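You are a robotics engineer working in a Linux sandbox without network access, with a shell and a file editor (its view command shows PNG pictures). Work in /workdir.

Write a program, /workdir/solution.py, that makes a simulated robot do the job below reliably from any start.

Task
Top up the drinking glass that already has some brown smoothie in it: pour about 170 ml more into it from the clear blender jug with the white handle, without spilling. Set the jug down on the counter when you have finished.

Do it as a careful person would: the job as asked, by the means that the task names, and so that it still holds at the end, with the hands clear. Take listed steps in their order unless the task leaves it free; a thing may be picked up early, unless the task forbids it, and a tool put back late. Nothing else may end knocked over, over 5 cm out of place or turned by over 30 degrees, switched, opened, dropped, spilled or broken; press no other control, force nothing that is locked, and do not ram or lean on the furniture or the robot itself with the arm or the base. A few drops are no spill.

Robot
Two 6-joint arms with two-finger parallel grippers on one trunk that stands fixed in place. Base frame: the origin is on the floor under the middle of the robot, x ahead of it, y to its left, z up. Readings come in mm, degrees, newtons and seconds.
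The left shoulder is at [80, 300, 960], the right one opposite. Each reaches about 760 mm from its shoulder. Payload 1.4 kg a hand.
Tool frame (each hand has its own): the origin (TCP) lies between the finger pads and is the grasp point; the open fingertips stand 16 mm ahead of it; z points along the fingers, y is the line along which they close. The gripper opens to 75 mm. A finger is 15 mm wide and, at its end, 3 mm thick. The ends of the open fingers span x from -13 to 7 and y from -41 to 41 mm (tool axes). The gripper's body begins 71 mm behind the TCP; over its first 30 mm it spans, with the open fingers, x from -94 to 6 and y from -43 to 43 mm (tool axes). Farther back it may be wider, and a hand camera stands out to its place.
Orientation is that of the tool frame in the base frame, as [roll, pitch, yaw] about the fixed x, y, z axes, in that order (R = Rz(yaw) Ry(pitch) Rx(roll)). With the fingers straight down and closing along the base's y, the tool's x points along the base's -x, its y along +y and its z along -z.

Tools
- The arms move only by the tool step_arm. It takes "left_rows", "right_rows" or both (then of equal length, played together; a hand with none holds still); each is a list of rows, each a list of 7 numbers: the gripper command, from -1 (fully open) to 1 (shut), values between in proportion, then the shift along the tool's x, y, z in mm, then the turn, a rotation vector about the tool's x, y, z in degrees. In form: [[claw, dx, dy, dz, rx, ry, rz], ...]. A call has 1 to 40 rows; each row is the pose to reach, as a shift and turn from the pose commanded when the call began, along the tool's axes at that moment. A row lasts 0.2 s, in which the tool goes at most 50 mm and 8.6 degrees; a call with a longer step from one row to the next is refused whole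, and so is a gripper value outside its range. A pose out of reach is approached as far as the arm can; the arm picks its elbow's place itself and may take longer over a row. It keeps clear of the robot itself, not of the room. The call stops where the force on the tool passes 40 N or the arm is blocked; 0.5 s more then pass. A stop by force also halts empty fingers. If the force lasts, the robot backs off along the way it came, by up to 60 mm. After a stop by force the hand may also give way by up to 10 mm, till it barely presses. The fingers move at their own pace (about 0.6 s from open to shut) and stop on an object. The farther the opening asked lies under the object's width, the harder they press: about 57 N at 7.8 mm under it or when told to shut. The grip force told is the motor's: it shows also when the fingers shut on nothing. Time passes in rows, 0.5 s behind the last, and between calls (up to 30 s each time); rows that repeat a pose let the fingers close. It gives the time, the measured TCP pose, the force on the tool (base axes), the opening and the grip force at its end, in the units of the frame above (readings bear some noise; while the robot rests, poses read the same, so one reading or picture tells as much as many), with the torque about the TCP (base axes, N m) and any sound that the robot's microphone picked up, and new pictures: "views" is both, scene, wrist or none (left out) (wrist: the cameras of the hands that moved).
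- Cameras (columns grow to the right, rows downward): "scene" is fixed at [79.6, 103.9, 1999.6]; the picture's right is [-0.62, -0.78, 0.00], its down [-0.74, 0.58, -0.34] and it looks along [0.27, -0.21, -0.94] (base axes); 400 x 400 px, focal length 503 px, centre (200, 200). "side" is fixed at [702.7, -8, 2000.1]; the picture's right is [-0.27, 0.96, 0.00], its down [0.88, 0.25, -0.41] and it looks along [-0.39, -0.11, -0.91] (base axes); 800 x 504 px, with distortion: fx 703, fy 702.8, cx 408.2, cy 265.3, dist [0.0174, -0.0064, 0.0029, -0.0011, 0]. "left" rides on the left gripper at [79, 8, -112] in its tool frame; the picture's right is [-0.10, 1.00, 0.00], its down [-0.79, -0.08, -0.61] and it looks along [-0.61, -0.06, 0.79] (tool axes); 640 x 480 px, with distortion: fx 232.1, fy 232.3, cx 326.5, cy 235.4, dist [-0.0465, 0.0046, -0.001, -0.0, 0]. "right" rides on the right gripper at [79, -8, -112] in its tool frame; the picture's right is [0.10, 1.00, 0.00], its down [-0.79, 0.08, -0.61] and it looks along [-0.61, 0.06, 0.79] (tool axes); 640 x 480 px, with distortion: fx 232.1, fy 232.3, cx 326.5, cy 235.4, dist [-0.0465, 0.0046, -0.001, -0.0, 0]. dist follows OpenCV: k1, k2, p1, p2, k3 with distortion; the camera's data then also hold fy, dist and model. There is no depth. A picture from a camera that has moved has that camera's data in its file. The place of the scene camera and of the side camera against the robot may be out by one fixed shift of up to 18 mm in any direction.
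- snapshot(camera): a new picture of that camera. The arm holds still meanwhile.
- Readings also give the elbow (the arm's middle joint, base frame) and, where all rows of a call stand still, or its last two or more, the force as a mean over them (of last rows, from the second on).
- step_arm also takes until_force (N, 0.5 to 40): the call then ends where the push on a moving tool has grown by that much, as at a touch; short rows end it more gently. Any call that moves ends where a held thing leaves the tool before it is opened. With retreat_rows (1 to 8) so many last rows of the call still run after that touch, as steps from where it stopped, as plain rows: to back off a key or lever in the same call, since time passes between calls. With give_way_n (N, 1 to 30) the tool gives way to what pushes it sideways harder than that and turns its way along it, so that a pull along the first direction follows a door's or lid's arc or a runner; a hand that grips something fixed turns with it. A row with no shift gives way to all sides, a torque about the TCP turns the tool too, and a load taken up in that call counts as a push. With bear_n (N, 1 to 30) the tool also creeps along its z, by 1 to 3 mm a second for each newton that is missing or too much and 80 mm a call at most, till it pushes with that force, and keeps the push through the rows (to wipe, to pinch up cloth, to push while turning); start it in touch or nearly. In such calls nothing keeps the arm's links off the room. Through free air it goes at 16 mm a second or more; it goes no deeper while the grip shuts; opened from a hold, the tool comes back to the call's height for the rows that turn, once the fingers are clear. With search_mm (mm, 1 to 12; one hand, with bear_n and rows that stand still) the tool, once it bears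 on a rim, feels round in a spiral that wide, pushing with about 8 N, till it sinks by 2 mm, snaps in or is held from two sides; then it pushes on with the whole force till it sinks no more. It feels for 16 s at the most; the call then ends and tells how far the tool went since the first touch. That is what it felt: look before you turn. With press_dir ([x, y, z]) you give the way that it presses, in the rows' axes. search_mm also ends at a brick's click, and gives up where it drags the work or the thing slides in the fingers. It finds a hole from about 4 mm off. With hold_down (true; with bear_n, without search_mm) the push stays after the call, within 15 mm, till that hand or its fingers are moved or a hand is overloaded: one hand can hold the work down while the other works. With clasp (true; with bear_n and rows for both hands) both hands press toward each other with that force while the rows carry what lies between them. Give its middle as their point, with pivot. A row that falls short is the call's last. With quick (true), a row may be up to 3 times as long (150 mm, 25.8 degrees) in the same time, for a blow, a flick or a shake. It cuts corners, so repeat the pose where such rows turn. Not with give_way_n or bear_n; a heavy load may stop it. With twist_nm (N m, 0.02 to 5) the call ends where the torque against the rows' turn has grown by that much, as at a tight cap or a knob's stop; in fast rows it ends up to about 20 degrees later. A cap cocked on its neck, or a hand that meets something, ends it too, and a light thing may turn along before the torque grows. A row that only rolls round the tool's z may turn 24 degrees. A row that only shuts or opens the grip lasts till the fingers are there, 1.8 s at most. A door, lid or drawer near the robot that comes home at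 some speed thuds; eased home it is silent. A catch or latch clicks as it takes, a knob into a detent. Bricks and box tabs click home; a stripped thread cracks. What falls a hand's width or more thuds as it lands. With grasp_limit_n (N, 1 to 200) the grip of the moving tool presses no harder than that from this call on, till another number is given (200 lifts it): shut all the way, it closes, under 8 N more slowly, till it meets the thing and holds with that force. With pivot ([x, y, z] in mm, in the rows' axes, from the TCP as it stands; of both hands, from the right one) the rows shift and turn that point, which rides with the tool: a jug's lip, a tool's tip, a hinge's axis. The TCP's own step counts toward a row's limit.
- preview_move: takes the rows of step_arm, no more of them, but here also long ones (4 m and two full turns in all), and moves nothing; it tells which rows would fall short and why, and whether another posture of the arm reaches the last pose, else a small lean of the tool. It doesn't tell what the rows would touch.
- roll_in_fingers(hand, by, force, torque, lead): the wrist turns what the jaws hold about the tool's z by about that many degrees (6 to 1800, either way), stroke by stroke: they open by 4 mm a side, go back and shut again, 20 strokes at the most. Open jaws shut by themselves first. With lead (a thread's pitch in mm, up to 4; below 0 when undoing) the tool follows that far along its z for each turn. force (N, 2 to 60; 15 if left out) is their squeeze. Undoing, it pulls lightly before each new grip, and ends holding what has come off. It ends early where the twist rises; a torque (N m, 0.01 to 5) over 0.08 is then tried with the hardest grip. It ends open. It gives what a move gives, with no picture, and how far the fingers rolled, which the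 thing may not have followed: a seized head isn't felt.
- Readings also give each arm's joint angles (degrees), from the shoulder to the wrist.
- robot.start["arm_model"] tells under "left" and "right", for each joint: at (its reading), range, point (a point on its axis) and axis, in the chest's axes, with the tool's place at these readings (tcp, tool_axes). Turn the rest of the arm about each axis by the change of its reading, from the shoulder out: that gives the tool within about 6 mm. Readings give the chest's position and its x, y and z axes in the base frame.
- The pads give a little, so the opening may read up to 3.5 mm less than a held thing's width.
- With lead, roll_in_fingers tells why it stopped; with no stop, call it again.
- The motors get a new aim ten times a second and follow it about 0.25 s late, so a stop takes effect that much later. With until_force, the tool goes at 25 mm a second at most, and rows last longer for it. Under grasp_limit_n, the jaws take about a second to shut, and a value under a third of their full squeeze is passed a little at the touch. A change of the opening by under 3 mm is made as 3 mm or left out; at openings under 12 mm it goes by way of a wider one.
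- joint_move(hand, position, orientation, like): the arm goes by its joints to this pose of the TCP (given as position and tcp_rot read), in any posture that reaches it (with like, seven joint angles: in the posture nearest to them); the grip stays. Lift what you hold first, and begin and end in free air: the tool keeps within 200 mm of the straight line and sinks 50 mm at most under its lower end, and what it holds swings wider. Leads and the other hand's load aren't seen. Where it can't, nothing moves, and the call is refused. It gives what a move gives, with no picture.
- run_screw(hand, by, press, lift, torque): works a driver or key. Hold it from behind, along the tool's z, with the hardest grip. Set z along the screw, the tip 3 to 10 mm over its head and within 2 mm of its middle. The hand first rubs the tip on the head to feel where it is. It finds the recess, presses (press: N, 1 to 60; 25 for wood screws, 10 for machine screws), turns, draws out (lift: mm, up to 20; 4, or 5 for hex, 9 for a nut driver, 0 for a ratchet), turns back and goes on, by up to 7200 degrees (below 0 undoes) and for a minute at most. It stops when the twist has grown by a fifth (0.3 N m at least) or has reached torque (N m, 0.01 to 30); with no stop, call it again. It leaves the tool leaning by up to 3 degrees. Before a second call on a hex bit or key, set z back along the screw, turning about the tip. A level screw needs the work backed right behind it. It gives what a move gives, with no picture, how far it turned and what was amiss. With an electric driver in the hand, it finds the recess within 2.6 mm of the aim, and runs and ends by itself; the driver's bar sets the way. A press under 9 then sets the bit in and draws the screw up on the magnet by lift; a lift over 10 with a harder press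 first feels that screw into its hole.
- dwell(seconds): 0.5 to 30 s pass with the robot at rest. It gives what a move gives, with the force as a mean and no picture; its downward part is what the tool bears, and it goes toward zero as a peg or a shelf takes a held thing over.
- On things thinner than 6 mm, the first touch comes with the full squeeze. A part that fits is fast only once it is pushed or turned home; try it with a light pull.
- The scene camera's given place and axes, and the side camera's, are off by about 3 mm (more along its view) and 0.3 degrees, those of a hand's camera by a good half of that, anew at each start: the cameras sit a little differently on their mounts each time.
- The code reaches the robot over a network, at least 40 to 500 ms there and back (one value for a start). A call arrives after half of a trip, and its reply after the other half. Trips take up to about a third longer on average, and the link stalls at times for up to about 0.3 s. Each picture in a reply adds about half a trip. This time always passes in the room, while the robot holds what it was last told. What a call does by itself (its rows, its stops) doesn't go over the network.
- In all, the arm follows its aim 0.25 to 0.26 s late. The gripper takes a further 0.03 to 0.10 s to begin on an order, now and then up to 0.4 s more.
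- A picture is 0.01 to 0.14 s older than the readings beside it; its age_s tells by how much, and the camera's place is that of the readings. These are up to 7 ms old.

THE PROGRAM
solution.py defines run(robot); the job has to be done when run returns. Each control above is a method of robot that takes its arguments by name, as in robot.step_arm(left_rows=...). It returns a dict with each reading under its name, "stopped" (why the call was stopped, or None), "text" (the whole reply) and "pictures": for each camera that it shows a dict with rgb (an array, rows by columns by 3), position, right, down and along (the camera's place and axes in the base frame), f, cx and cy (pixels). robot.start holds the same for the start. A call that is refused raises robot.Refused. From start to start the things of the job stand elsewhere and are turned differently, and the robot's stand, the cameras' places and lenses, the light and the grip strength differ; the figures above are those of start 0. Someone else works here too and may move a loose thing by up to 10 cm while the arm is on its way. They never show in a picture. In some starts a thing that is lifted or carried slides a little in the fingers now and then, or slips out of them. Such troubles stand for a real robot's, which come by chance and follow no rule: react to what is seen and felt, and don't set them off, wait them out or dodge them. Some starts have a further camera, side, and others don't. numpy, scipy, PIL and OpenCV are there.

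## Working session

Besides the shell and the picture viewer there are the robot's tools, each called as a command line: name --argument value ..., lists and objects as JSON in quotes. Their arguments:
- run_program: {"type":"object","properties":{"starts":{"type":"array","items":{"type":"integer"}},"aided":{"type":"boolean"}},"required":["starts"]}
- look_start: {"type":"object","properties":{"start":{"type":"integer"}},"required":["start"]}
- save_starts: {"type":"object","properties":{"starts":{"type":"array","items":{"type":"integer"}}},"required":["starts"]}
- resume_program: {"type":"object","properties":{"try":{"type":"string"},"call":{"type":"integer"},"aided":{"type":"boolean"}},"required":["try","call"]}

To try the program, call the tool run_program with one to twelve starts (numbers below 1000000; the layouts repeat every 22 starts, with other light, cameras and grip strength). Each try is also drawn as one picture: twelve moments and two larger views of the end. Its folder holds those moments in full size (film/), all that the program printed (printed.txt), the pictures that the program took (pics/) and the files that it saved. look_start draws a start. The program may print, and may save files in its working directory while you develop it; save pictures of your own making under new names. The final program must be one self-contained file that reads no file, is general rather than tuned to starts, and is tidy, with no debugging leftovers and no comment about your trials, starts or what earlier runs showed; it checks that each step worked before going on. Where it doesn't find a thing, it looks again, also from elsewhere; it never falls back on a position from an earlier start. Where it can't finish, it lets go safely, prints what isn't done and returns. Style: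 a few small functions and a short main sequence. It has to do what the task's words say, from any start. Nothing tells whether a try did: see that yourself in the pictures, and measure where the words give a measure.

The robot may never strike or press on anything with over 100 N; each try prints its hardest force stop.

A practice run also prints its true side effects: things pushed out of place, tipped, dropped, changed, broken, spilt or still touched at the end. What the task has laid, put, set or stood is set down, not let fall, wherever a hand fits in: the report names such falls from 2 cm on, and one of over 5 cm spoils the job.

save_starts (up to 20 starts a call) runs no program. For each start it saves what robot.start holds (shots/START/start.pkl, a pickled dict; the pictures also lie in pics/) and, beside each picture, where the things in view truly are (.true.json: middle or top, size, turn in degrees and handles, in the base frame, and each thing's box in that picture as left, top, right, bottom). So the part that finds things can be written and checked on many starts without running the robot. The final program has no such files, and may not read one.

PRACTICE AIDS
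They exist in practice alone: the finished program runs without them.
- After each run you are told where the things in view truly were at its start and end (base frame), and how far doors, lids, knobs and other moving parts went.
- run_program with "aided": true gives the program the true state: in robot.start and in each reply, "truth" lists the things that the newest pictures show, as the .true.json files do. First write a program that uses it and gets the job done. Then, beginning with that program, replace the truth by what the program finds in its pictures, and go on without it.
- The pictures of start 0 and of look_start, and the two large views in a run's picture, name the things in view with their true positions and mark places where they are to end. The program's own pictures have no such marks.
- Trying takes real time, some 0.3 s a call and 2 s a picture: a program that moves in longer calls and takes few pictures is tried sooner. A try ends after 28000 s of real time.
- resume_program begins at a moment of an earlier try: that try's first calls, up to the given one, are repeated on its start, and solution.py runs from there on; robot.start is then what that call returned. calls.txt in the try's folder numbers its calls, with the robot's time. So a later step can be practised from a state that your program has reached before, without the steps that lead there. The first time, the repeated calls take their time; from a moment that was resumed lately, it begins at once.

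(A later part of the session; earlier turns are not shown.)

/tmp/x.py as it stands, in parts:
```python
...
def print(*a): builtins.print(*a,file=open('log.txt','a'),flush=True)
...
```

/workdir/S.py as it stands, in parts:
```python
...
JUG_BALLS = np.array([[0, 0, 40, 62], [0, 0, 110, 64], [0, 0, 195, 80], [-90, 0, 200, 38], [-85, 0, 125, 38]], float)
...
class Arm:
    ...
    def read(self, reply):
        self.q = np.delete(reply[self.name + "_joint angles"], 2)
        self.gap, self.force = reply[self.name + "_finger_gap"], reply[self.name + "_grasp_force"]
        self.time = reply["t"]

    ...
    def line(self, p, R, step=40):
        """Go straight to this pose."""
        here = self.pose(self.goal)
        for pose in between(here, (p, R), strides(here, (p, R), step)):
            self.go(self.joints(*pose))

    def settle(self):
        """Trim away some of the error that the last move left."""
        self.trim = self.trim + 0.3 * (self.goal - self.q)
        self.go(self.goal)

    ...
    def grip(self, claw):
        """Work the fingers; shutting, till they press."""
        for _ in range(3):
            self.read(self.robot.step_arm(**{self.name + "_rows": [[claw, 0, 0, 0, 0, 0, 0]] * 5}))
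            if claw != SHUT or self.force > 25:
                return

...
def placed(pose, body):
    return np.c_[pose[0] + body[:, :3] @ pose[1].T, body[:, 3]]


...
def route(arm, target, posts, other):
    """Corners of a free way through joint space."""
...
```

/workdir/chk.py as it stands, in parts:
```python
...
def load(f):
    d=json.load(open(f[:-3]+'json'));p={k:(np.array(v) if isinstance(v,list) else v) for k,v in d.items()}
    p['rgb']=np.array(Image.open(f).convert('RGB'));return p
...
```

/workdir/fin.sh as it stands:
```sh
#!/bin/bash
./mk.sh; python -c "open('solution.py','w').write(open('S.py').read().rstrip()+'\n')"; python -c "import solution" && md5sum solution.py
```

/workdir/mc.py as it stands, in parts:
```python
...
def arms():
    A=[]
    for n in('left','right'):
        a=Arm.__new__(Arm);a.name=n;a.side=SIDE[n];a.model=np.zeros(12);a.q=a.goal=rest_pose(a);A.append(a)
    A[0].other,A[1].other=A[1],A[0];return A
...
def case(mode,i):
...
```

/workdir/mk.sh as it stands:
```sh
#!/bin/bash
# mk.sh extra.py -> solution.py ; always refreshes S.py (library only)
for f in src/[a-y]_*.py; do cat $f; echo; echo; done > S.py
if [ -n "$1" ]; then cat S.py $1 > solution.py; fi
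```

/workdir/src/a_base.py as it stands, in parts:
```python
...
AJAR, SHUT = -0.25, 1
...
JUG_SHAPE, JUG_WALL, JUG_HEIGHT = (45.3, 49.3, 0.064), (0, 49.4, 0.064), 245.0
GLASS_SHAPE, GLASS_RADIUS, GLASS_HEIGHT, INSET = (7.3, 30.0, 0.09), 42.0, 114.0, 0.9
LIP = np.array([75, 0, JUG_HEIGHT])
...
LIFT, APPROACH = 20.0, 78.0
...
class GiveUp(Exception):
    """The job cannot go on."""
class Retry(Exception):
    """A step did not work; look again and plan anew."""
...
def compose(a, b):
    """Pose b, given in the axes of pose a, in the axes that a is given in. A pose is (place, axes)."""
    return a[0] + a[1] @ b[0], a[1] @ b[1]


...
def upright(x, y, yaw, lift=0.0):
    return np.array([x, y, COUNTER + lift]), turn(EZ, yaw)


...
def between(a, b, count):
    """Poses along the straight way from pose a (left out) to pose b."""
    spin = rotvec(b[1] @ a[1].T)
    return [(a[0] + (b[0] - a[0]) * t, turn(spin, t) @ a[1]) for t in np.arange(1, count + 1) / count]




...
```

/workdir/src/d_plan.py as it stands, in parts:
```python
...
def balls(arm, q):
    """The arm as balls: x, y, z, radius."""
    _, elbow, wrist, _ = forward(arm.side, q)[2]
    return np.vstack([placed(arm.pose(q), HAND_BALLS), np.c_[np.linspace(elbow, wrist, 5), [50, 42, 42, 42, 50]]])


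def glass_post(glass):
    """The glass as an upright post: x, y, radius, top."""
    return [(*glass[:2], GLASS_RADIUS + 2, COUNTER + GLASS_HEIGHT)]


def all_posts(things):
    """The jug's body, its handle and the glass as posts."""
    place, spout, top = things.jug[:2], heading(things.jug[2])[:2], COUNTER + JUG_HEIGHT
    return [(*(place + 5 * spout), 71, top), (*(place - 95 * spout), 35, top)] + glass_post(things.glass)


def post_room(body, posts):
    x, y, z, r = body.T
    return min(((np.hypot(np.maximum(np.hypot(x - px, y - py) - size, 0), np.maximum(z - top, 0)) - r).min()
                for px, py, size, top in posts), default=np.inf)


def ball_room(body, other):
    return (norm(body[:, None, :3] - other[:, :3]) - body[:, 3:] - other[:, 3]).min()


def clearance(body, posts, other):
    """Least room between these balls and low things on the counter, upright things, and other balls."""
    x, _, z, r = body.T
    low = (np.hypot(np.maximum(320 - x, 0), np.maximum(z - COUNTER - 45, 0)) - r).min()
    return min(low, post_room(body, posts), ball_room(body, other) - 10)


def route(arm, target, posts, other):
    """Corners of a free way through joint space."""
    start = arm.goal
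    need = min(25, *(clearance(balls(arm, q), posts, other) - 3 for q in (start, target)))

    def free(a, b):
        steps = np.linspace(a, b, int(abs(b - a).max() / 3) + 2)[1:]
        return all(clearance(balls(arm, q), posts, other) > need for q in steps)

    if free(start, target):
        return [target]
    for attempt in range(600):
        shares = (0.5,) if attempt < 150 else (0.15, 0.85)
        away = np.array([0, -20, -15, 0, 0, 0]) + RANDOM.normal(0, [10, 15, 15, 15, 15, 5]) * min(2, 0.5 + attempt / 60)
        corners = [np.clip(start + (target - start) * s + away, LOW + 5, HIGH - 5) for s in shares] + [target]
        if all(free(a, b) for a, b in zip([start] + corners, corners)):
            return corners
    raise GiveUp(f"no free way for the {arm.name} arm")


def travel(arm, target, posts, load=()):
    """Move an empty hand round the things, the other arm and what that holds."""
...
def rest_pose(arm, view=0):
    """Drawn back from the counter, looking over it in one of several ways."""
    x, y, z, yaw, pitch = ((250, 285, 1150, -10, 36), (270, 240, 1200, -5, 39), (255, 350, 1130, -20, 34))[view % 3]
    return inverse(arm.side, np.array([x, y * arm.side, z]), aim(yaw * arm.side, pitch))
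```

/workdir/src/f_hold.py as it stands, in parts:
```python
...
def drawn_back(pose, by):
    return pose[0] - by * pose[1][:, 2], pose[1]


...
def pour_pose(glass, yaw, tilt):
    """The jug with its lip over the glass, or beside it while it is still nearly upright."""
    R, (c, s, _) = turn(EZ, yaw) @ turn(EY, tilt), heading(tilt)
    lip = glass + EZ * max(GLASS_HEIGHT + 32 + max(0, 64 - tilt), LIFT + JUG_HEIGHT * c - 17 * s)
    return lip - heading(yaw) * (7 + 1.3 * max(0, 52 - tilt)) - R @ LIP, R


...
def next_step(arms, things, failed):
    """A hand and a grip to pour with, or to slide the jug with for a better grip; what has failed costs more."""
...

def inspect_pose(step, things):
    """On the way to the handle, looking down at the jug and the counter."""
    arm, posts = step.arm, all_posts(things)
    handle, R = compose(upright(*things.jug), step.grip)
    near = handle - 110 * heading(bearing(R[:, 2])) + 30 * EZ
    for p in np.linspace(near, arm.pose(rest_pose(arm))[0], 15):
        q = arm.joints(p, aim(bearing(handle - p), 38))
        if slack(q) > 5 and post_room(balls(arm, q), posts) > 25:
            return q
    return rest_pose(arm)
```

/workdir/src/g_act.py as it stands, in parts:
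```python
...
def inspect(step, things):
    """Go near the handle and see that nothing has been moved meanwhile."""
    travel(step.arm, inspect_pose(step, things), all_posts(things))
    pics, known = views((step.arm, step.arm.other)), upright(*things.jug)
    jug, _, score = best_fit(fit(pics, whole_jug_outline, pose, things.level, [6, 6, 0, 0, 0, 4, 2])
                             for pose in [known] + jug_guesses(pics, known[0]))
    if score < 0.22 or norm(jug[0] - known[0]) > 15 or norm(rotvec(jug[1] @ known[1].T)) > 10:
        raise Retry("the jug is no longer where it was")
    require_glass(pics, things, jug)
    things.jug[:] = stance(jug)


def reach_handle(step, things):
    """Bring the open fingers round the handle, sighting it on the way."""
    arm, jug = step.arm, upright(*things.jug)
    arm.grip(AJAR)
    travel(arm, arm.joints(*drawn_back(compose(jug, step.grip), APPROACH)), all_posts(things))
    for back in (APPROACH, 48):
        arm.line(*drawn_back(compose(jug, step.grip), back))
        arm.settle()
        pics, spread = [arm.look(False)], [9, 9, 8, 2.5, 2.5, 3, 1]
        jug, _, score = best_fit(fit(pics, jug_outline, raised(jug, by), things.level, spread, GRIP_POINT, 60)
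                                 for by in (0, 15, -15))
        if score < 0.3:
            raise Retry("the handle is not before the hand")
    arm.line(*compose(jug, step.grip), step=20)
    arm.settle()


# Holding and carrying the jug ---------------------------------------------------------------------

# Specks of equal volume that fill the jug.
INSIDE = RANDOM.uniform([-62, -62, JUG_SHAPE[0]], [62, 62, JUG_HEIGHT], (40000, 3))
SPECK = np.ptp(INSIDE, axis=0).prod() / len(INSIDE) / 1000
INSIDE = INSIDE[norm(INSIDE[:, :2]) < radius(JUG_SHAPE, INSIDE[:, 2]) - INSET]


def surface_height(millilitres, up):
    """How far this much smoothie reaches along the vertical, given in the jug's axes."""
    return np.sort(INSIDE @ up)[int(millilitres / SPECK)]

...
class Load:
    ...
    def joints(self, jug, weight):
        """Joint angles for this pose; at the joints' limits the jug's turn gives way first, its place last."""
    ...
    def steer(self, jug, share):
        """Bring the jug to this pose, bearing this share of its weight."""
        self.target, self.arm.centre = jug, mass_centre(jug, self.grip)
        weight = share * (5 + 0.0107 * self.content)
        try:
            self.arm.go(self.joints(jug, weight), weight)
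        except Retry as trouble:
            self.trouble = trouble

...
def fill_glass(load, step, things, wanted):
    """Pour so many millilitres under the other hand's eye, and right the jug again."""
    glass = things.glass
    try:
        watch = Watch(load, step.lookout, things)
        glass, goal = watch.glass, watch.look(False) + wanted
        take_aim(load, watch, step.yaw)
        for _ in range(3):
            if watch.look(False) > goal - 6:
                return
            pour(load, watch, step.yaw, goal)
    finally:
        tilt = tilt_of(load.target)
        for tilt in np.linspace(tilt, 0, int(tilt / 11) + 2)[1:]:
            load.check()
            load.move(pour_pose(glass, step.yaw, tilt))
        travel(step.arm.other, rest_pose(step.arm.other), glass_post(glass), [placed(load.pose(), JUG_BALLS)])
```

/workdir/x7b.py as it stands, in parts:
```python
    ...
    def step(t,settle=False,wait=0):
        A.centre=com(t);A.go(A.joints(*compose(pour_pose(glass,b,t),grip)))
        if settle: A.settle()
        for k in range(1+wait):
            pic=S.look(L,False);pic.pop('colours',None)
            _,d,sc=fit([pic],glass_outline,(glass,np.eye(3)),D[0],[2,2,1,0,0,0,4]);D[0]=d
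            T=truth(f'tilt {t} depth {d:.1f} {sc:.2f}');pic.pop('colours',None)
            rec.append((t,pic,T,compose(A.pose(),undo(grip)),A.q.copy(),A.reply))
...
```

```bash
cd /workdir && python - <<'E'
def sub(f,a,b):
    s=open(f).read(); assert s.count(a)==1,(f,a,s.count(a)); open(f,'w').write(s.replace(a,b))
sub('src/a_base.py','114.0, 0.9','114.0, 0.55')
sub('src/g_act.py','0.0107 * self.content','0.0105 * self.content')
f='src/d_plan.py'
sub(f,'''    """Least room between these balls and low things on the counter, upright things, and other balls."""''','''    """The room between these balls and each of: low things on the counter, upright things, other balls."""''')
sub(f,'return min(low, post_room(body, posts), ball_room(body, other) - 10)','return np.array([low, post_room(body, posts), ball_room(body, other) - 10])')
sub(f,'''    """Corners of a free way through joint space."""
    start = arm.goal
    need = min(25, *(clearance(balls(arm, q), posts, other) - 3 for q in (start, target)))

''','''    """Corners of a free way through joint space; only near its ends may it be as tight as they are."""
    start = arm.goal
    ends = [(end, clearance(balls(arm, end), posts, other) - 3) for end in (start, target)]

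    def need(q):
        return np.min([np.minimum(28, room + abs(q - end).max() / 3) for end, room in ends], 0)

''')
sub(f,'return all(clearance(balls(arm, q), posts, other) > need for q in steps)','return all((clearance(balls(arm, q), posts, other) > need(q)).all() for q in steps)')
sub(f,'raise GiveUp(f"no free way','raise Retry(f"no free way')
s=open('src/f_hold.py').read()
s=s.replace('''def inspect_pose(step, things):''','''def idle_pose(step, things):
    """A rest pose of the other hand that is out of the working hand's way."""
    arm, jug = step.arm, upright(*things.jug)
    end = upright(*step.place, step.yaw) if step.lookout is None else pour_pose(things.glass, step.yaw, 0)
    hands = [compose(pose, step.grip) for pose in [jug] + between(jug, end, 4)]
    hands += [drawn_back(hands[i], APPROACH) for i in (0, -1 if step.lookout is None else 0)]
    body = np.vstack([balls(arm, arm.joints(*hand)) for hand in hands])
    rests = [arm.other.goal, rest_pose(arm.other), rest_pose(arm.other, 2)]
    return max(rests, key=lambda q: min(25, ball_room(body, balls(arm.other, q))))


def inspect_pose(step, things):''')
open('src/f_hold.py','w').write(s)
f='src/g_act.py'
sub(f,'''    travel(step.arm, inspect_pose(step, things), all_posts(things))
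''','''    travel(step.arm.other, idle_pose(step, things), all_posts(things))
    travel(step.arm, inspect_pose(step, things), all_posts(things))
''')
sub(f,'''def reach_handle(step, things):
    """Bring the open fingers round the handle, sighting it on the way."""
    arm, jug = step.arm, upright(*things.jug)
    arm.grip(AJAR)
    travel(arm, arm.joints(*drawn_back(compose(jug, step.grip), APPROACH)), all_posts(things))
    for back in (APPROACH, 48):
''','''def close_in(step, things):
    """Bring the open fingers round the handle, sighting it on the way."""
    arm, jug = step.arm, upright(*things.jug)
    for back in (APPROACH, 48):
''')
sub(f,'''    arm.line(*compose(jug, step.grip), step=20)
    arm.settle()
''','''    arm.line(*compose(jug, step.grip), step=20)
    arm.settle()


def reach_handle(step, things):
    """Stand off before the handle and close in on it; where that fails, back out the same way."""
    before = drawn_back(compose(upright(*things.jug), step.grip), APPROACH)
    step.arm.grip(AJAR)
    travel(step.arm, step.arm.joints(*before), all_posts(things))
    try:
        close_in(step, things)
    except Retry:
        step.arm.line(*before)
        raise
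''')
sub(f,'''    glass = things.glass
    try:
        watch = Watch''','''    glass, idle = things.glass, step.arm.other.goal
    try:
        watch = Watch''')
sub(f,'travel(step.arm.other, rest_pose(step.arm.other), glass_post(glass)','travel(step.arm.other, idle, glass_post(glass)')
E
./mk.sh
cat > mc5.py <<'E'
import sys,time,pickle,os
os.environ['OMP_NUM_THREADS']='1'
from mc import *
from multiprocessing import Pool
def plan(a):
    mode,i=a;A=arms();t=case(mode,i);out=[]
    for k in range(4):
        try: s=next_step(A,t,[])
        except Retry: break
        out.append((t,s._replace(arm=s.arm.name)))
        if s.lookout is not None: break
        t=t._replace(jug=np.r_[s.place,s.yaw])
    return a,out
if __name__=='__main__':
    with Pool(2) as P: R=P.map(plan,[('base',i) for i in range(22)]+[('yaw',i) for i in range(44)]+[('moved',i) for i in range(22)],1)
    pickle.dump(R,open('plans.pkl','wb'))
E
time python mc5.py
```

```text
real	4m54.666s
user	9m40.573s
sys	0m0.132s
```

```bash
cd /workdir && cat > mc6.py <<'E'
import sys,time,pickle,os
os.environ['OMP_NUM_THREADS']='1'
from mc import *
R=pickle.load(open('plans.pkl','rb'))
stat={}
def go(tag,key,arm,q,posts,load=()):
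    if abs(q-arm.goal).max()>0.1:
        c=time.process_time()
        try: n=len(route(arm,q,posts,np.vstack([balls(arm.other,arm.other.q),*load])))
        except Retry: n=0
        c=time.process_time()-c
        stat.setdefault(tag,[]).append(n)
        if n==0 or c>3: print(key,tag,n,round(c,1),clearance(balls(arm,arm.goal),posts,np.vstack([balls(arm.other,arm.other.q),*load])),clearance(balls(arm,q),posts,np.vstack([balls(arm.other,arm.other.q),*load])))
    arm.q=arm.goal=q
idle=[]
for key,steps in R:
  for view in (0,1,2):
    if view and key[0]!='base': continue
    for t,s in steps:
        A=arms()
        for a in A: a.q=a.goal=rest_pose(a,view)
        arm=A[s.arm=='right'];s=s._replace(arm=arm);o=arm.other;P=all_posts(t)
        q=idle_pose(s,t)
        if abs(q-o.goal).max()>0.1: idle.append((key,view,s.lookout is None))
        go('idle',key,o,q,P)
        go('inspect',key,arm,inspect_pose(s,t),P)
        go('approach',key,arm,arm.joints(*drawn_back(compose(upright(*t.jug),s.grip),APPROACH)),P)
        if s.lookout is not None:
            j=pour_pose(t.glass,s.yaw,0);arm.q=arm.goal=arm.joints(*compose(j,s.grip))
            go('lookout',key,o,s.lookout,glass_post(t.glass),[placed(j,JUG_BALLS)])
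            go('back',key,o,q,glass_post(t.glass),[placed(j,JUG_BALLS)])
        else: t=t._replace(jug=np.r_[s.place,s.yaw])
        arm.q=arm.goal=arm.joints(*drawn_back(compose(upright(*t.jug),s.grip),APPROACH))
        for a in A: go('rest',key,a,rest_pose(a,view),all_posts(t))
for k,v in stat.items(): print(k,np.bincount(v))
print(idle)
E
time python mc6.py
```

```text
inspect [  0 146  17]
approach [  0  37 126]
lookout [  0 118  10]
back [  0 118  10]
rest [ 0 97 72]
idle [0 6]
[(('base', 11), 1, False), (('base', 18), 1, False), (('base', 21), 1, False), (('yaw', 40), 0, False), (('yaw', 43), 0, False), (('moved', 11), 0, False)]
real	0m8.471s
user	0m8.368s
sys	0m0.067s
```

```bash
cd /workdir && cat > mc7.py <<'E'
import os
os.environ['OMP_NUM_THREADS']='1'
from mc import *
R=pickle.load(open('plans.pkl','rb'))
n=0
for key,steps in R[:22]:
    for t,s in steps:
        A=arms();arm=A[s.arm=='right'];s=s._replace(arm=arm);o=arm.other;P=all_posts(t)
        a=inspect_pose(s,t);b=arm.joints(*drawn_back(compose(upright(*t.jug),s.grip),APPROACH))
        C=np.array([clearance(balls(arm,q),P,balls(o,o.q)) for q in np.linspace(a,b,9)])
        print(key[1],round(abs(a-b).max()),'low',C[:,0],'post',C[:,1],'arm',C[:,2].min().round())
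E
python mc7.py
```

```text
0 50 low [147. 145. 133. 120. 108.  96.  85.  74.  63.] post [47. 42. 36. 31. 26. 22. 20. 19. 20.] arm 438.0
1 15 low [143. 142. 140. 139. 137. 136. 134. 133. 132.] post [45. 41. 38. 34. 31. 26. 21. 16. 11.] arm 291.0
1 67 low [147. 146. 145. 143. 142. 132. 121. 111. 103.] post [47. 41. 33. 27. 22. 19. 17. 17. 20.] arm 150.0
2 65 low [148. 138. 121. 104.  89.  74.  61.  48.  35.] post [48. 39. 32. 25. 20. 17. 16. 18. 21.] arm 418.0
3 58 low [145. 133. 121. 110.  99.  89.  79.  69.  60.] post [40. 37. 35. 30. 24. 21. 19. 18. 20.] arm 513.0
4 54 low [145. 134. 123. 113. 103.  93.  84.  75.  66.] post [111.  97.  83.  71.  61.  51.  42.  35.  28.] arm 205.0
4 121 low [147. 125. 103.  80.  59.  38.  19.   2. -13.] post [ 77.  43.  17.  -2. -12. -14.  -8.   6.  20.] arm 128.0
5 56 low [145. 134. 122. 111. 100.  90.  79.  69.  60.] post [102.  91.  75.  61.  49.  39.  30.  24.  20.] arm 247.0
5 78 low [145. 132. 117. 103.  89.  75.  61.  48.  35.] post [48. 35. 25. 17. 12. 10. 10. 14. 21.] arm 287.0
6 67 low [149. 148. 146. 135. 120. 106.  91.  75.  60.] post [ 28.   7. -11. -16. -19. -14.  -9.   7.  20.] arm 104.0
7 102 low [147. 123. 100.  78.  57.  37.  19.   2. -13.] post [101.  69.  44.  28.  19.  16.  14.  14.  20.] arm 101.0
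8 57 low [145. 134. 124. 114. 104.  94.  84.  75.  66.] post [73. 61. 51. 43. 37. 32. 29. 28. 28.] arm 487.0
8 59 low [147. 135. 123. 112. 101.  90.  80.  69.  60.] post [56. 46. 39. 33. 29. 26. 22. 20. 20.] arm 125.0
9 128 low [147. 123. 101.  81.  63.  46.  28.   9. -13.] post [86. 63. 55. 44. 31. 23. 17. 15. 12.] arm 351.0
10 67 low [145. 134. 123. 112. 101.  91.  80.  70.  60.] post [75. 60. 47. 37. 29. 24. 21. 22. 20.] arm 148.0
11 61 low [145. 133. 122. 110. 100.  89.  79.  69.  60.] post [110.  92.  76.  61.  49.  39.  32.  27.  20.] arm 63.0
12 61 low [145. 133. 122. 111. 100.  89.  79.  69.  60.] post [105.  87.  71.  58.  46.  37.  31.  26.  20.] arm 271.0
13 36 low [146. 146. 145. 139. 131. 123. 115. 108. 101.] post [75. 69. 63. 58. 53. 49. 46. 43. 41.] arm 323.0
13 64 low [145. 133. 122. 111. 100.  89.  79.  69.  60.] post [47. 37. 29. 22. 18. 16. 17. 20. 20.] arm 345.0
14 134 low [147. 123. 101.  79.  58.  38.  20.   3. -13.] post [44. 31. 12.  6.  4.  3.  1.  4. 20.] arm 216.0
15 54 low [146. 133. 122. 111. 100.  89.  79.  69.  60.] post [47. 40. 33. 28. 25. 22. 20. 19. 20.] arm 389.0
16 54 low [145. 133. 121. 110.  99.  89.  79.  69.  60.] post [91. 78. 65. 53. 43. 35. 29. 26. 20.] arm 261.0
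17 54 low [145. 133. 122. 111. 100.  89.  79.  69.  60.] post [47. 42. 35. 28. 24. 20. 18. 18. 20.] arm 487.0
18 70 low [148. 145. 128. 112.  97.  83.  70.  58.  49.] post [42. 29. 21. 18. 18. 19. 17. 17. 21.] arm 15.0
19 69 low [145. 135. 124. 113. 103.  92.  81.  70.  60.] post [75. 59. 46. 35. 27. 22. 20. 21. 20.] arm 219.0
20 70 low [145. 134. 124. 113. 102.  92.  81.  70.  60.] post [47. 35. 26. 19. 15. 13. 14. 18. 20.] arm 194.0
21 46 low [147. 145. 137. 125. 114. 103.  92.  82.  72.] post [60. 53. 46. 40. 36. 32. 30. 28. 28.] arm 471.0
21 59 low [147. 145. 139. 127. 115. 105.  95.  85.  77.] post [52. 43. 36. 32. 28. 25. 21. 19. 20.] arm 51.0
```

```bash
cd /workdir && python - <<'E'
def sub(f,a,b):
    s=open(f).read(); assert s.count(a)==1,(f,a,s.count(a)); open(f,'w').write(s.replace(a,b))
sub('src/d_plan.py','np.minimum(28, room + abs(q - end).max() / 3)','np.minimum(25, room + max(0, abs(q - end).max() - 40) / 2)')
E
./mk.sh; python mc6.py; sed -n '/^def route/,/^def rest_pose/p' S.py; sed -n '/^def let_go/,/^# Pouring/p' S.py
```

```text
inspect [  0 150  13]
approach [ 0 99 64]
lookout [  0 122   6]
back [  0 122   6]
rest [  0 104  65]
idle [0 6]
[(('base', 11), 1, False), (('base', 18), 1, False), (('base', 21), 1, False), (('yaw', 40), 0, False), (('yaw', 43), 0, False), (('moved', 11), 0, False)]
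def route(arm, target, posts, other):
    """Corners of a free way through joint space; only near its ends may it be as tight as they are."""
    start = arm.goal
    ends = [(end, clearance(balls(arm, end), posts, other) - 3) for end in (start, target)]

    def need(q):
        return np.min([np.minimum(25, room + max(0, abs(q - end).max() - 40) / 2) for end, room in ends], 0)

    def free(a, b):
        steps = np.linspace(a, b, int(abs(b - a).max() / 3) + 2)[1:]
        return all((clearance(balls(arm, q), posts, other) > need(q)).all() for q in steps)

    if free(start, target):
        return [target]
    for attempt in range(600):
        shares = (0.5,) if attempt < 150 else (0.15, 0.85)
        away = np.array([0, -20, -15, 0, 0, 0]) + RANDOM.normal(0, [10, 15, 15, 15, 15, 5]) * min(2, 0.5 + attempt / 60)
        corners = [np.clip(start + (target - start) * s + away, LOW + 5, HIGH - 5) for s in shares] + [target]
        if all(free(a, b) for a, b in zip([start] + corners, corners)):
            return corners
    raise Retry(f"no free way for the {arm.name} arm")


def travel(arm, target, posts, load=()):
    """Move an empty hand round the things, the other arm and what that holds."""
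    if abs(target - arm.goal).max() > 0.1:
        arm.trim = np.zeros(6)
        for corner in route(arm, target, posts, np.vstack([balls(arm.other, arm.other.q), *load])):
            for q in np.linspace(arm.goal, corner, int(abs(corner - arm.goal).max() / 35) + 2)[1:]:
                arm.go(q)


def rest_pose(arm, view=0):
def let_go(arm):
    """Free the handle and draw the fingers straight back from where they are."""
    if not arm.empty():
        arm.grip(AJAR)
    arm.goal, arm.weight, arm.trim = arm.q, 0.0, np.zeros(6)
    arm.line(*drawn_back(arm.pose(), APPROACH))


# Pouring ------------------------------------------------------------------------------------------
```

```bash
cd /workdir && ./fin.sh; awk 'length>120' solution.py; cp solution.py cand_060.py; wc -l solution.py
```

```text
03e01951c6f847e3e9f020fb90cbf897  solution.py
1286 solution.py
```

run_program --starts '[285665,499948,485512,191114,147694,816416,397379,791870,699150,317529,347269,298370]'

```text
start 285665: the program ran to its end; ended at 162 s after 261 calls; force stops 0; side effects: none; picture: runs/060_start285665/film.png
truly, at the start (base frame, mm): blender jug middle [554.0, -248.0, 1063.0], turned 96.0 degrees; patterned glass middle [562.0, 20.0, 997.0], turned 63.0 degrees; top left drawer middle [674.0, 395.0, 813.0], slid to 0.0 (shut 0.0, open 475.0); right counter cupboard door middle [477.0, -429.0, 530.0], turned to 0.0 degrees (shut 0.0, open 108.0); second left drawer middle [674.0, 395.0, 662.0], slid to 0.0 (shut 0.0, open 475.0); left counter cupboard door middle [477.0, -81.0, 530.0], turned to 0.0 degrees (shut 0.0, open 108.0)
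truly, at the end (base frame, mm): blender jug middle [558.0, -253.0, 1063.0], turned 97.0 degrees; patterned glass middle [562.0, 20.0, 997.0], turned 63.0 degrees
truly, parts that move: top left drawer slides from 0 (shut) to 475 (open) mm: 0 at the start, 0 to 0 on the way, 0 at the end; right counter cupboard door turns from 0 (shut) to 108 (open) degrees: 0 at the start, 0 to 0 on the way, 0 at the end; second left drawer slides from 0 (shut) to 475 (open) mm: 0 at the start, 0 to 0 on the way, 0 at the end; left counter cupboard door turns from 0 (shut) to 108 (open) degrees: 0 at the start, 0 to 0 on the way, 0 at the end
Done: about 169 ml poured into the glass, and the jug stands on the counter.

start 499948: the program ran to its end; ended at 188 s after 298 calls; force stops 0; side effects: none; picture: runs/060_start499948/film.png
truly, at the start (base frame, mm): blender jug middle [484.0, -109.0, 1063.0], turned 4.0 degrees; patterned glass middle [556.0, 262.0, 997.0], turned -114.0 degrees; top left drawer middle [574.0, 495.0, 813.0], slid to 0.0 (shut 0.0, open 475.0); spinach leaf middle [643.0, -363.0, 960.0], turned -101.0 degrees; pulse button middle [603.0, 590.0, 986.0], slid to -0.0 (shut 0.0, open 4.0); spinach leaf middle [656.0, -486.0, 958.0], turned -124.0 degrees; dish cloth middle [465.0, -828.0, 941.0], its own corners [[350.0, -784.0, 941.0], [351.0, -785.0, 943.0], [569.0, -769.0, 943.0], [569.0, -767.0, 941.0]], 52% lying open
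truly, at the end (base frame, mm): blender jug middle [479.0, -106.0, 1063.0], turned 7.0 degrees; patterned glass middle [556.0, 262.0, 997.0], turned -114.0 degrees; spinach leaf middle [643.0, -363.0, 960.0], turned -101.0 degrees
truly, parts that move: top left drawer slides from 0 (shut) to 475 (open) mm: 0 at the start, 0 to 0 on the way, 0 at the end; pulse button slides from 0 (shut) to 4 (open) mm: -0 at the start, -0 to -0 on the way, -0 at the end
Done: about 167 ml poured into the glass, and the jug stands on the counter.

start 485512: the program ran to its end; ended at 159 s after 290 calls; force stops 0; side effects: none; picture: runs/060_start485512/film.png
truly, at the start (base frame, mm): blender jug middle [511.0, -63.0, 1063.0], turned -2.0 degrees; patterned glass middle [672.0, 222.0, 997.0], turned 171.0 degrees; top left drawer middle [624.0, 495.0, 813.0], slid to 0.0 (shut 0.0, open 475.0)
truly, at the end (base frame, mm): blender jug middle [518.0, -55.0, 1063.0], turned 2.0 degrees; patterned glass middle [672.0, 222.0, 997.0], turned 171.0 degrees
truly, parts that move: top left drawer slides from 0 (shut) to 475 (open) mm: 0 at the start, 0 to 0 on the way, 0 at the end
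Done: about 173 ml poured into the glass, and the jug stands on the counter.

start 191114: the program ran to its end; ended at 267 s after 373 calls; force stops 0; side effects: none; picture: runs/060_start191114/film.png
truly, at the start (base frame, mm): blender jug middle [451.0, -132.0, 1063.0], turned 111.0 degrees; patterned glass middle [437.0, 62.0, 997.0], turned 128.0 degrees; top left drawer middle [574.0, 445.0, 813.0], slid to 0.0 (shut 0.0, open 475.0); pulse button middle [603.0, 540.0, 986.0], slid to -0.0 (shut 0.0, open 4.0); blender speed dial middle [597.0, 600.0, 993.0], turned to 0.0 degrees (shut 0.0, open 135.0)
truly, at the end (base frame, mm): blender jug middle [448.0, -134.0, 1063.0], turned 114.0 degrees; patterned glass middle [437.0, 62.0, 997.0], turned 128.0 degrees
truly, parts that move: top left drawer slides from 0 (shut) to 475 (open) mm: 0 at the start, 0 to 0 on the way, 0 at the end; pulse button slides from 0 (shut) to 4 (open) mm: -0 at the start, -0 to -0 on the way, -0 at the end; blender speed dial turns from 0 (shut) to 135 (open) degrees: 0 at the start, 0 to 0 on the way, 0 at the end
Looking again: the jug has slid in the fingers
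Done: about 169 ml poured into the glass, and the jug stands on the counter.

start 147694: the program ran to its end; ended at 200 s after 330 calls; force stops 0; side effects: none; picture: runs/060_start147694/film.png
truly, at the start (base frame, mm): blender jug middle [572.0, -111.0, 1063.0], turned 115.0 degrees; patterned glass middle [646.0, 198.0, 997.0], turned 170.0 degrees; top left drawer middle [674.0, 445.0, 813.0], slid to 0.0 (shut 0.0, open 475.0); right counter cupboard door middle [477.0, -379.0, 530.0], turned to 0.0 degrees (shut 0.0, open 108.0)
truly, at the end (base frame, mm): blender jug middle [551.0, -101.0, 1063.0], turned 50.0 degrees; patterned glass middle [646.0, 198.0, 997.0], turned 170.0 degrees
truly, parts that move: top left drawer slides from 0 (shut) to 475 (open) mm: 0 at the start, 0 to 0 on the way, 0 at the end; right counter cupboard door turns from 0 (shut) to 108 (open) degrees: 0 at the start, 0 to 0 on the way, 0 at the end
Done: about 164 ml poured into the glass, and the jug stands on the counter.

start 816416: the program ran to its end; ended at 185 s after 310 calls; force stops 0; side effects: none; picture: runs/060_start816416/film.png
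truly, at the start (base frame, mm): blender jug middle [492.0, -135.0, 1063.0], turned 74.0 degrees; patterned glass middle [646.0, 254.0, 997.0], turned 111.0 degrees; top left drawer middle [624.0, 495.0, 813.0], slid to 0.0 (shut 0.0, open 475.0)
truly, at the end (base frame, mm): blender jug middle [501.0, -125.0, 1063.0], turned 73.0 degrees; patterned glass middle [646.0, 254.0, 997.0], turned 111.0 degrees
truly, parts that move: top left drawer slides from 0 (shut) to 475 (open) mm: 0 at the start, 0 to 0 on the way, 0 at the end
Done: about 175 ml poured into the glass, and the jug stands on the counter.

start 397379: the program ran to its end; ended at 146 s after 257 calls; force stops 0; side effects: none; picture: runs/060_start397379/film.png
truly, at the start (base frame, mm): blender jug middle [559.0, -155.0, 1063.0], turned 85.0 degrees; patterned glass middle [513.0, 59.0, 997.0], turned 89.0 degrees; top left drawer middle [624.0, 445.0, 813.0], slid to 0.0 (shut 0.0, open 475.0); pulse button middle [653.0, 540.0, 986.0], slid to -0.0 (shut 0.0, open 4.0)
truly, at the end (base frame, mm): blender jug middle [561.0, -158.0, 1063.0], turned 83.0 degrees; patterned glass middle [513.0, 59.0, 997.0], turned 89.0 degrees
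truly, parts that move: top left drawer slides from 0 (shut) to 475 (open) mm: 0 at the start, 0 to 0 on the way, 0 at the end; pulse button slides from 0 (shut) to 4 (open) mm: -0 at the start, -0 to -0 on the way, -0 at the end
Done: about 179 ml poured into the glass, and the jug stands on the counter.

start 791870: the program ran to its end; ended at 146 s after 248 calls; force stops 0; side effects: none; picture: runs/060_start791870/film.png
truly, at the start (base frame, mm): blender jug middle [509.0, -165.0, 1063.0], turned 91.0 degrees; patterned glass middle [541.0, 142.0, 997.0], turned 66.0 degrees; top left drawer middle [624.0, 445.0, 813.0], slid to 0.0 (shut 0.0, open 475.0); pulse button middle [653.0, 540.0, 986.0], slid to -0.0 (shut 0.0, open 4.0)
truly, at the end (base frame, mm): blender jug middle [505.0, -156.0, 1063.0], turned 92.0 degrees; patterned glass middle [541.0, 142.0, 997.0], turned 66.0 degrees
truly, parts that move: top left drawer slides from 0 (shut) to 475 (open) mm: 0 at the start, 0 to 0 on the way, 0 at the end; pulse button slides from 0 (shut) to 4 (open) mm: -0 at the start, -0 to -0 on the way, -0 at the end
Done: about 173 ml poured into the glass, and the jug stands on the counter.

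start 699150: the program ran to its end; ended at 307 s after 353 calls; force stops 0; side effects: none; picture: runs/060_start699150/film.png
truly, at the start (base frame, mm): blender jug middle [615.0, -85.0, 1063.0], turned 15.0 degrees; patterned glass middle [547.0, 169.0, 997.0], turned 123.0 degrees; top left drawer middle [624.0, 445.0, 813.0], slid to 0.0 (shut 0.0, open 475.0); pulse button middle [653.0, 540.0, 986.0], slid to -0.0 (shut 0.0, open 4.0)
truly, at the end (base frame, mm): blender jug middle [537.0, -69.0, 1063.0], turned 20.0 degrees; patterned glass middle [547.0, 169.0, 997.0], turned 123.0 degrees
truly, parts that move: top left drawer slides from 0 (shut) to 475 (open) mm: 0 at the start, 0 to 0 on the way, 0 at the end; pulse button slides from 0 (shut) to 4 (open) mm: -0 at the start, -0 to -0 on the way, -0 at the end
Looking again: the jug has slid in the fingers
Done: about 168 ml poured into the glass, and the jug stands on the counter.

start 317529: the program ran to its end; ended at 203 s after 274 calls; force stops 0; side effects: none; picture: runs/060_start317529/film.png
truly, at the start (base frame, mm): blender jug middle [521.0, -297.0, 1063.0], turned 124.0 degrees; patterned glass middle [547.0, 56.0, 997.0], turned -136.0 degrees; pulse button middle [653.0, 490.0, 986.0], slid to -0.0 (shut 0.0, open 4.0); top left drawer middle [624.0, 395.0, 813.0], slid to 0.0 (shut 0.0, open 475.0); blender speed dial middle [647.0, 550.0, 993.0], turned to 0.0 degrees (shut 0.0, open 135.0)
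truly, at the end (base frame, mm): blender jug middle [524.0, -292.0, 1063.0], turned 126.0 degrees; patterned glass middle [547.0, 56.0, 997.0], turned -136.0 degrees
truly, parts that move: pulse button slides from 0 (shut) to 4 (open) mm: -0 at the start, -0 to -0 on the way, -0 at the end; top left drawer slides from 0 (shut) to 475 (open) mm: 0 at the start, 0 to 0 on the way, 0 at the end; blender speed dial turns from 0 (shut) to 135 (open) degrees: 0 at the start, 0 to 0 on the way, 0 at the end
Done: about 168 ml poured into the glass, and the jug stands on the counter.

start 347269: the program ran to its end; ended at 306 s after 319 calls; force stops 0; side effects: none; picture: runs/060_start347269/film.png
truly, at the start (base frame, mm): blender jug middle [493.0, -170.0, 1063.0], turned 82.0 degrees; patterned glass middle [627.0, 173.0, 997.0], turned -30.0 degrees; top left drawer middle [574.0, 495.0, 813.0], slid to 0.0 (shut 0.0, open 475.0); pulse button middle [603.0, 590.0, 986.0], slid to -0.0 (shut 0.0, open 4.0); spinach leaf middle [643.0, -363.0, 960.0], turned -101.0 degrees; spinach leaf middle [656.0, -486.0, 958.0], turned -124.0 degrees; dish cloth middle [465.0, -828.0, 941.0], its own corners [[350.0, -784.0, 941.0], [351.0, -785.0, 943.0], [569.0, -769.0, 943.0], [569.0, -767.0, 941.0]], 52% lying open
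truly, at the end (base frame, mm): blender jug middle [483.0, -170.0, 1063.0], turned 53.0 degrees; patterned glass middle [627.0, 173.0, 997.0], turned -30.0 degrees; spinach leaf middle [643.0, -363.0, 960.0], turned -101.0 degrees
truly, parts that move: top left drawer slides from 0 (shut) to 475 (open) mm: 0 at the start, 0 to 0 on the way, 0 at the end; pulse button slides from 0 (shut) to 4 (open) mm: -0 at the start, -0 to -0 on the way, -0 at the end
Done: about 170 ml poured into the glass, and the jug stands on the counter.

start 298370: the program ran to its end; ended at 360 s after 368 calls; force stops 0; side effects: none; picture: runs/060_start298370/film.png
truly, at the start (base frame, mm): blender jug middle [499.0, -85.0, 1063.0], turned -112.0 degrees; patterned glass middle [467.0, 123.0, 997.0], turned -110.0 degrees; top left drawer middle [574.0, 495.0, 813.0], slid to 0.0 (shut 0.0, open 475.0); pulse button middle [603.0, 590.0, 986.0], slid to -0.0 (shut 0.0, open 4.0); spinach leaf middle [643.0, -363.0, 960.0], turned -101.0 degrees; spinach leaf middle [656.0, -486.0, 958.0], turned -124.0 degrees; dish cloth middle [465.0, -828.0, 941.0], its own corners [[350.0, -784.0, 941.0], [351.0, -785.0, 943.0], [569.0, -769.0, 943.0], [569.0, -767.0, 941.0]], 52% lying open
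truly, at the end (base frame, mm): blender jug middle [497.0, -83.0, 1063.0], turned -109.0 degrees; patterned glass middle [467.0, 123.0, 997.0], turned -110.0 degrees
truly, parts that move: top left drawer slides from 0 (shut) to 475 (open) mm: 0 at the start, 0 to 0 on the way, 0 at the end; pulse button slides from 0 (shut) to 4 (open) mm: -0 at the start, -0 to -0 on the way, -0 at the end
Looking again: the handle does not sit firmly in the fingers
Done: about 168 ml poured into the glass, and the jug stands on the counter.
```

```bash
cd /workdir && python chk.py 060; python - <<'E'
import glob,re,random
done={int(re.search(r'start(\d+)',d)[1]) for d in glob.glob('runs/*start*')}|{int(d.split('/')[1]) for d in glob.glob('shots/*') if d.split('/')[1].isdigit()}
r=random.Random(91)
def pick(l):
    while True:
        s=r.randrange(1000,45000)*22+l
        if s not in done: return s
print([pick(l) for l in (1,4,5,7,9,10,11,13,14,19,0,18)])
E
md5sum solution.py
```

```text
runs/060_start147694 glass had, gained; jug had, lost [103, 163, 418, 163]
runs/060_start191114 glass had, gained; jug had, lost [104, 168, 446, 170]
runs/060_start285665 glass had, gained; jug had, lost [104, 168, 515, 162]
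runs/060_start298370 glass had, gained; jug had, lost [104, 168, 380, 169]
runs/060_start317529 glass had, gained; jug had, lost [103, 169, 390, 164]
runs/060_start347269 glass had, gained; jug had, lost [99, 171, 389, 165]
runs/060_start397379 glass had, gained; jug had, lost [102, 177, 424, 176]
runs/060_start485512 glass had, gained; jug had, lost [104, 175, 404, 171]
runs/060_start499948 glass had, gained; jug had, lost [104, 167, 440, 170]
runs/060_start699150 glass had, gained; jug had, lost [105, 168, 431, 169]
runs/060_start791870 glass had, gained; jug had, lost [104, 170, 530, 165]
runs/060_start816416 glass had, gained; jug had, lost [101, 176, 524, 166]
[142407, 873536, 270517, 254635, 601951, 683748, 656557, 693079, 682454, 390475, 373318, 292904]
03e01951c6f847e3e9f020fb90cbf897  solution.py
```

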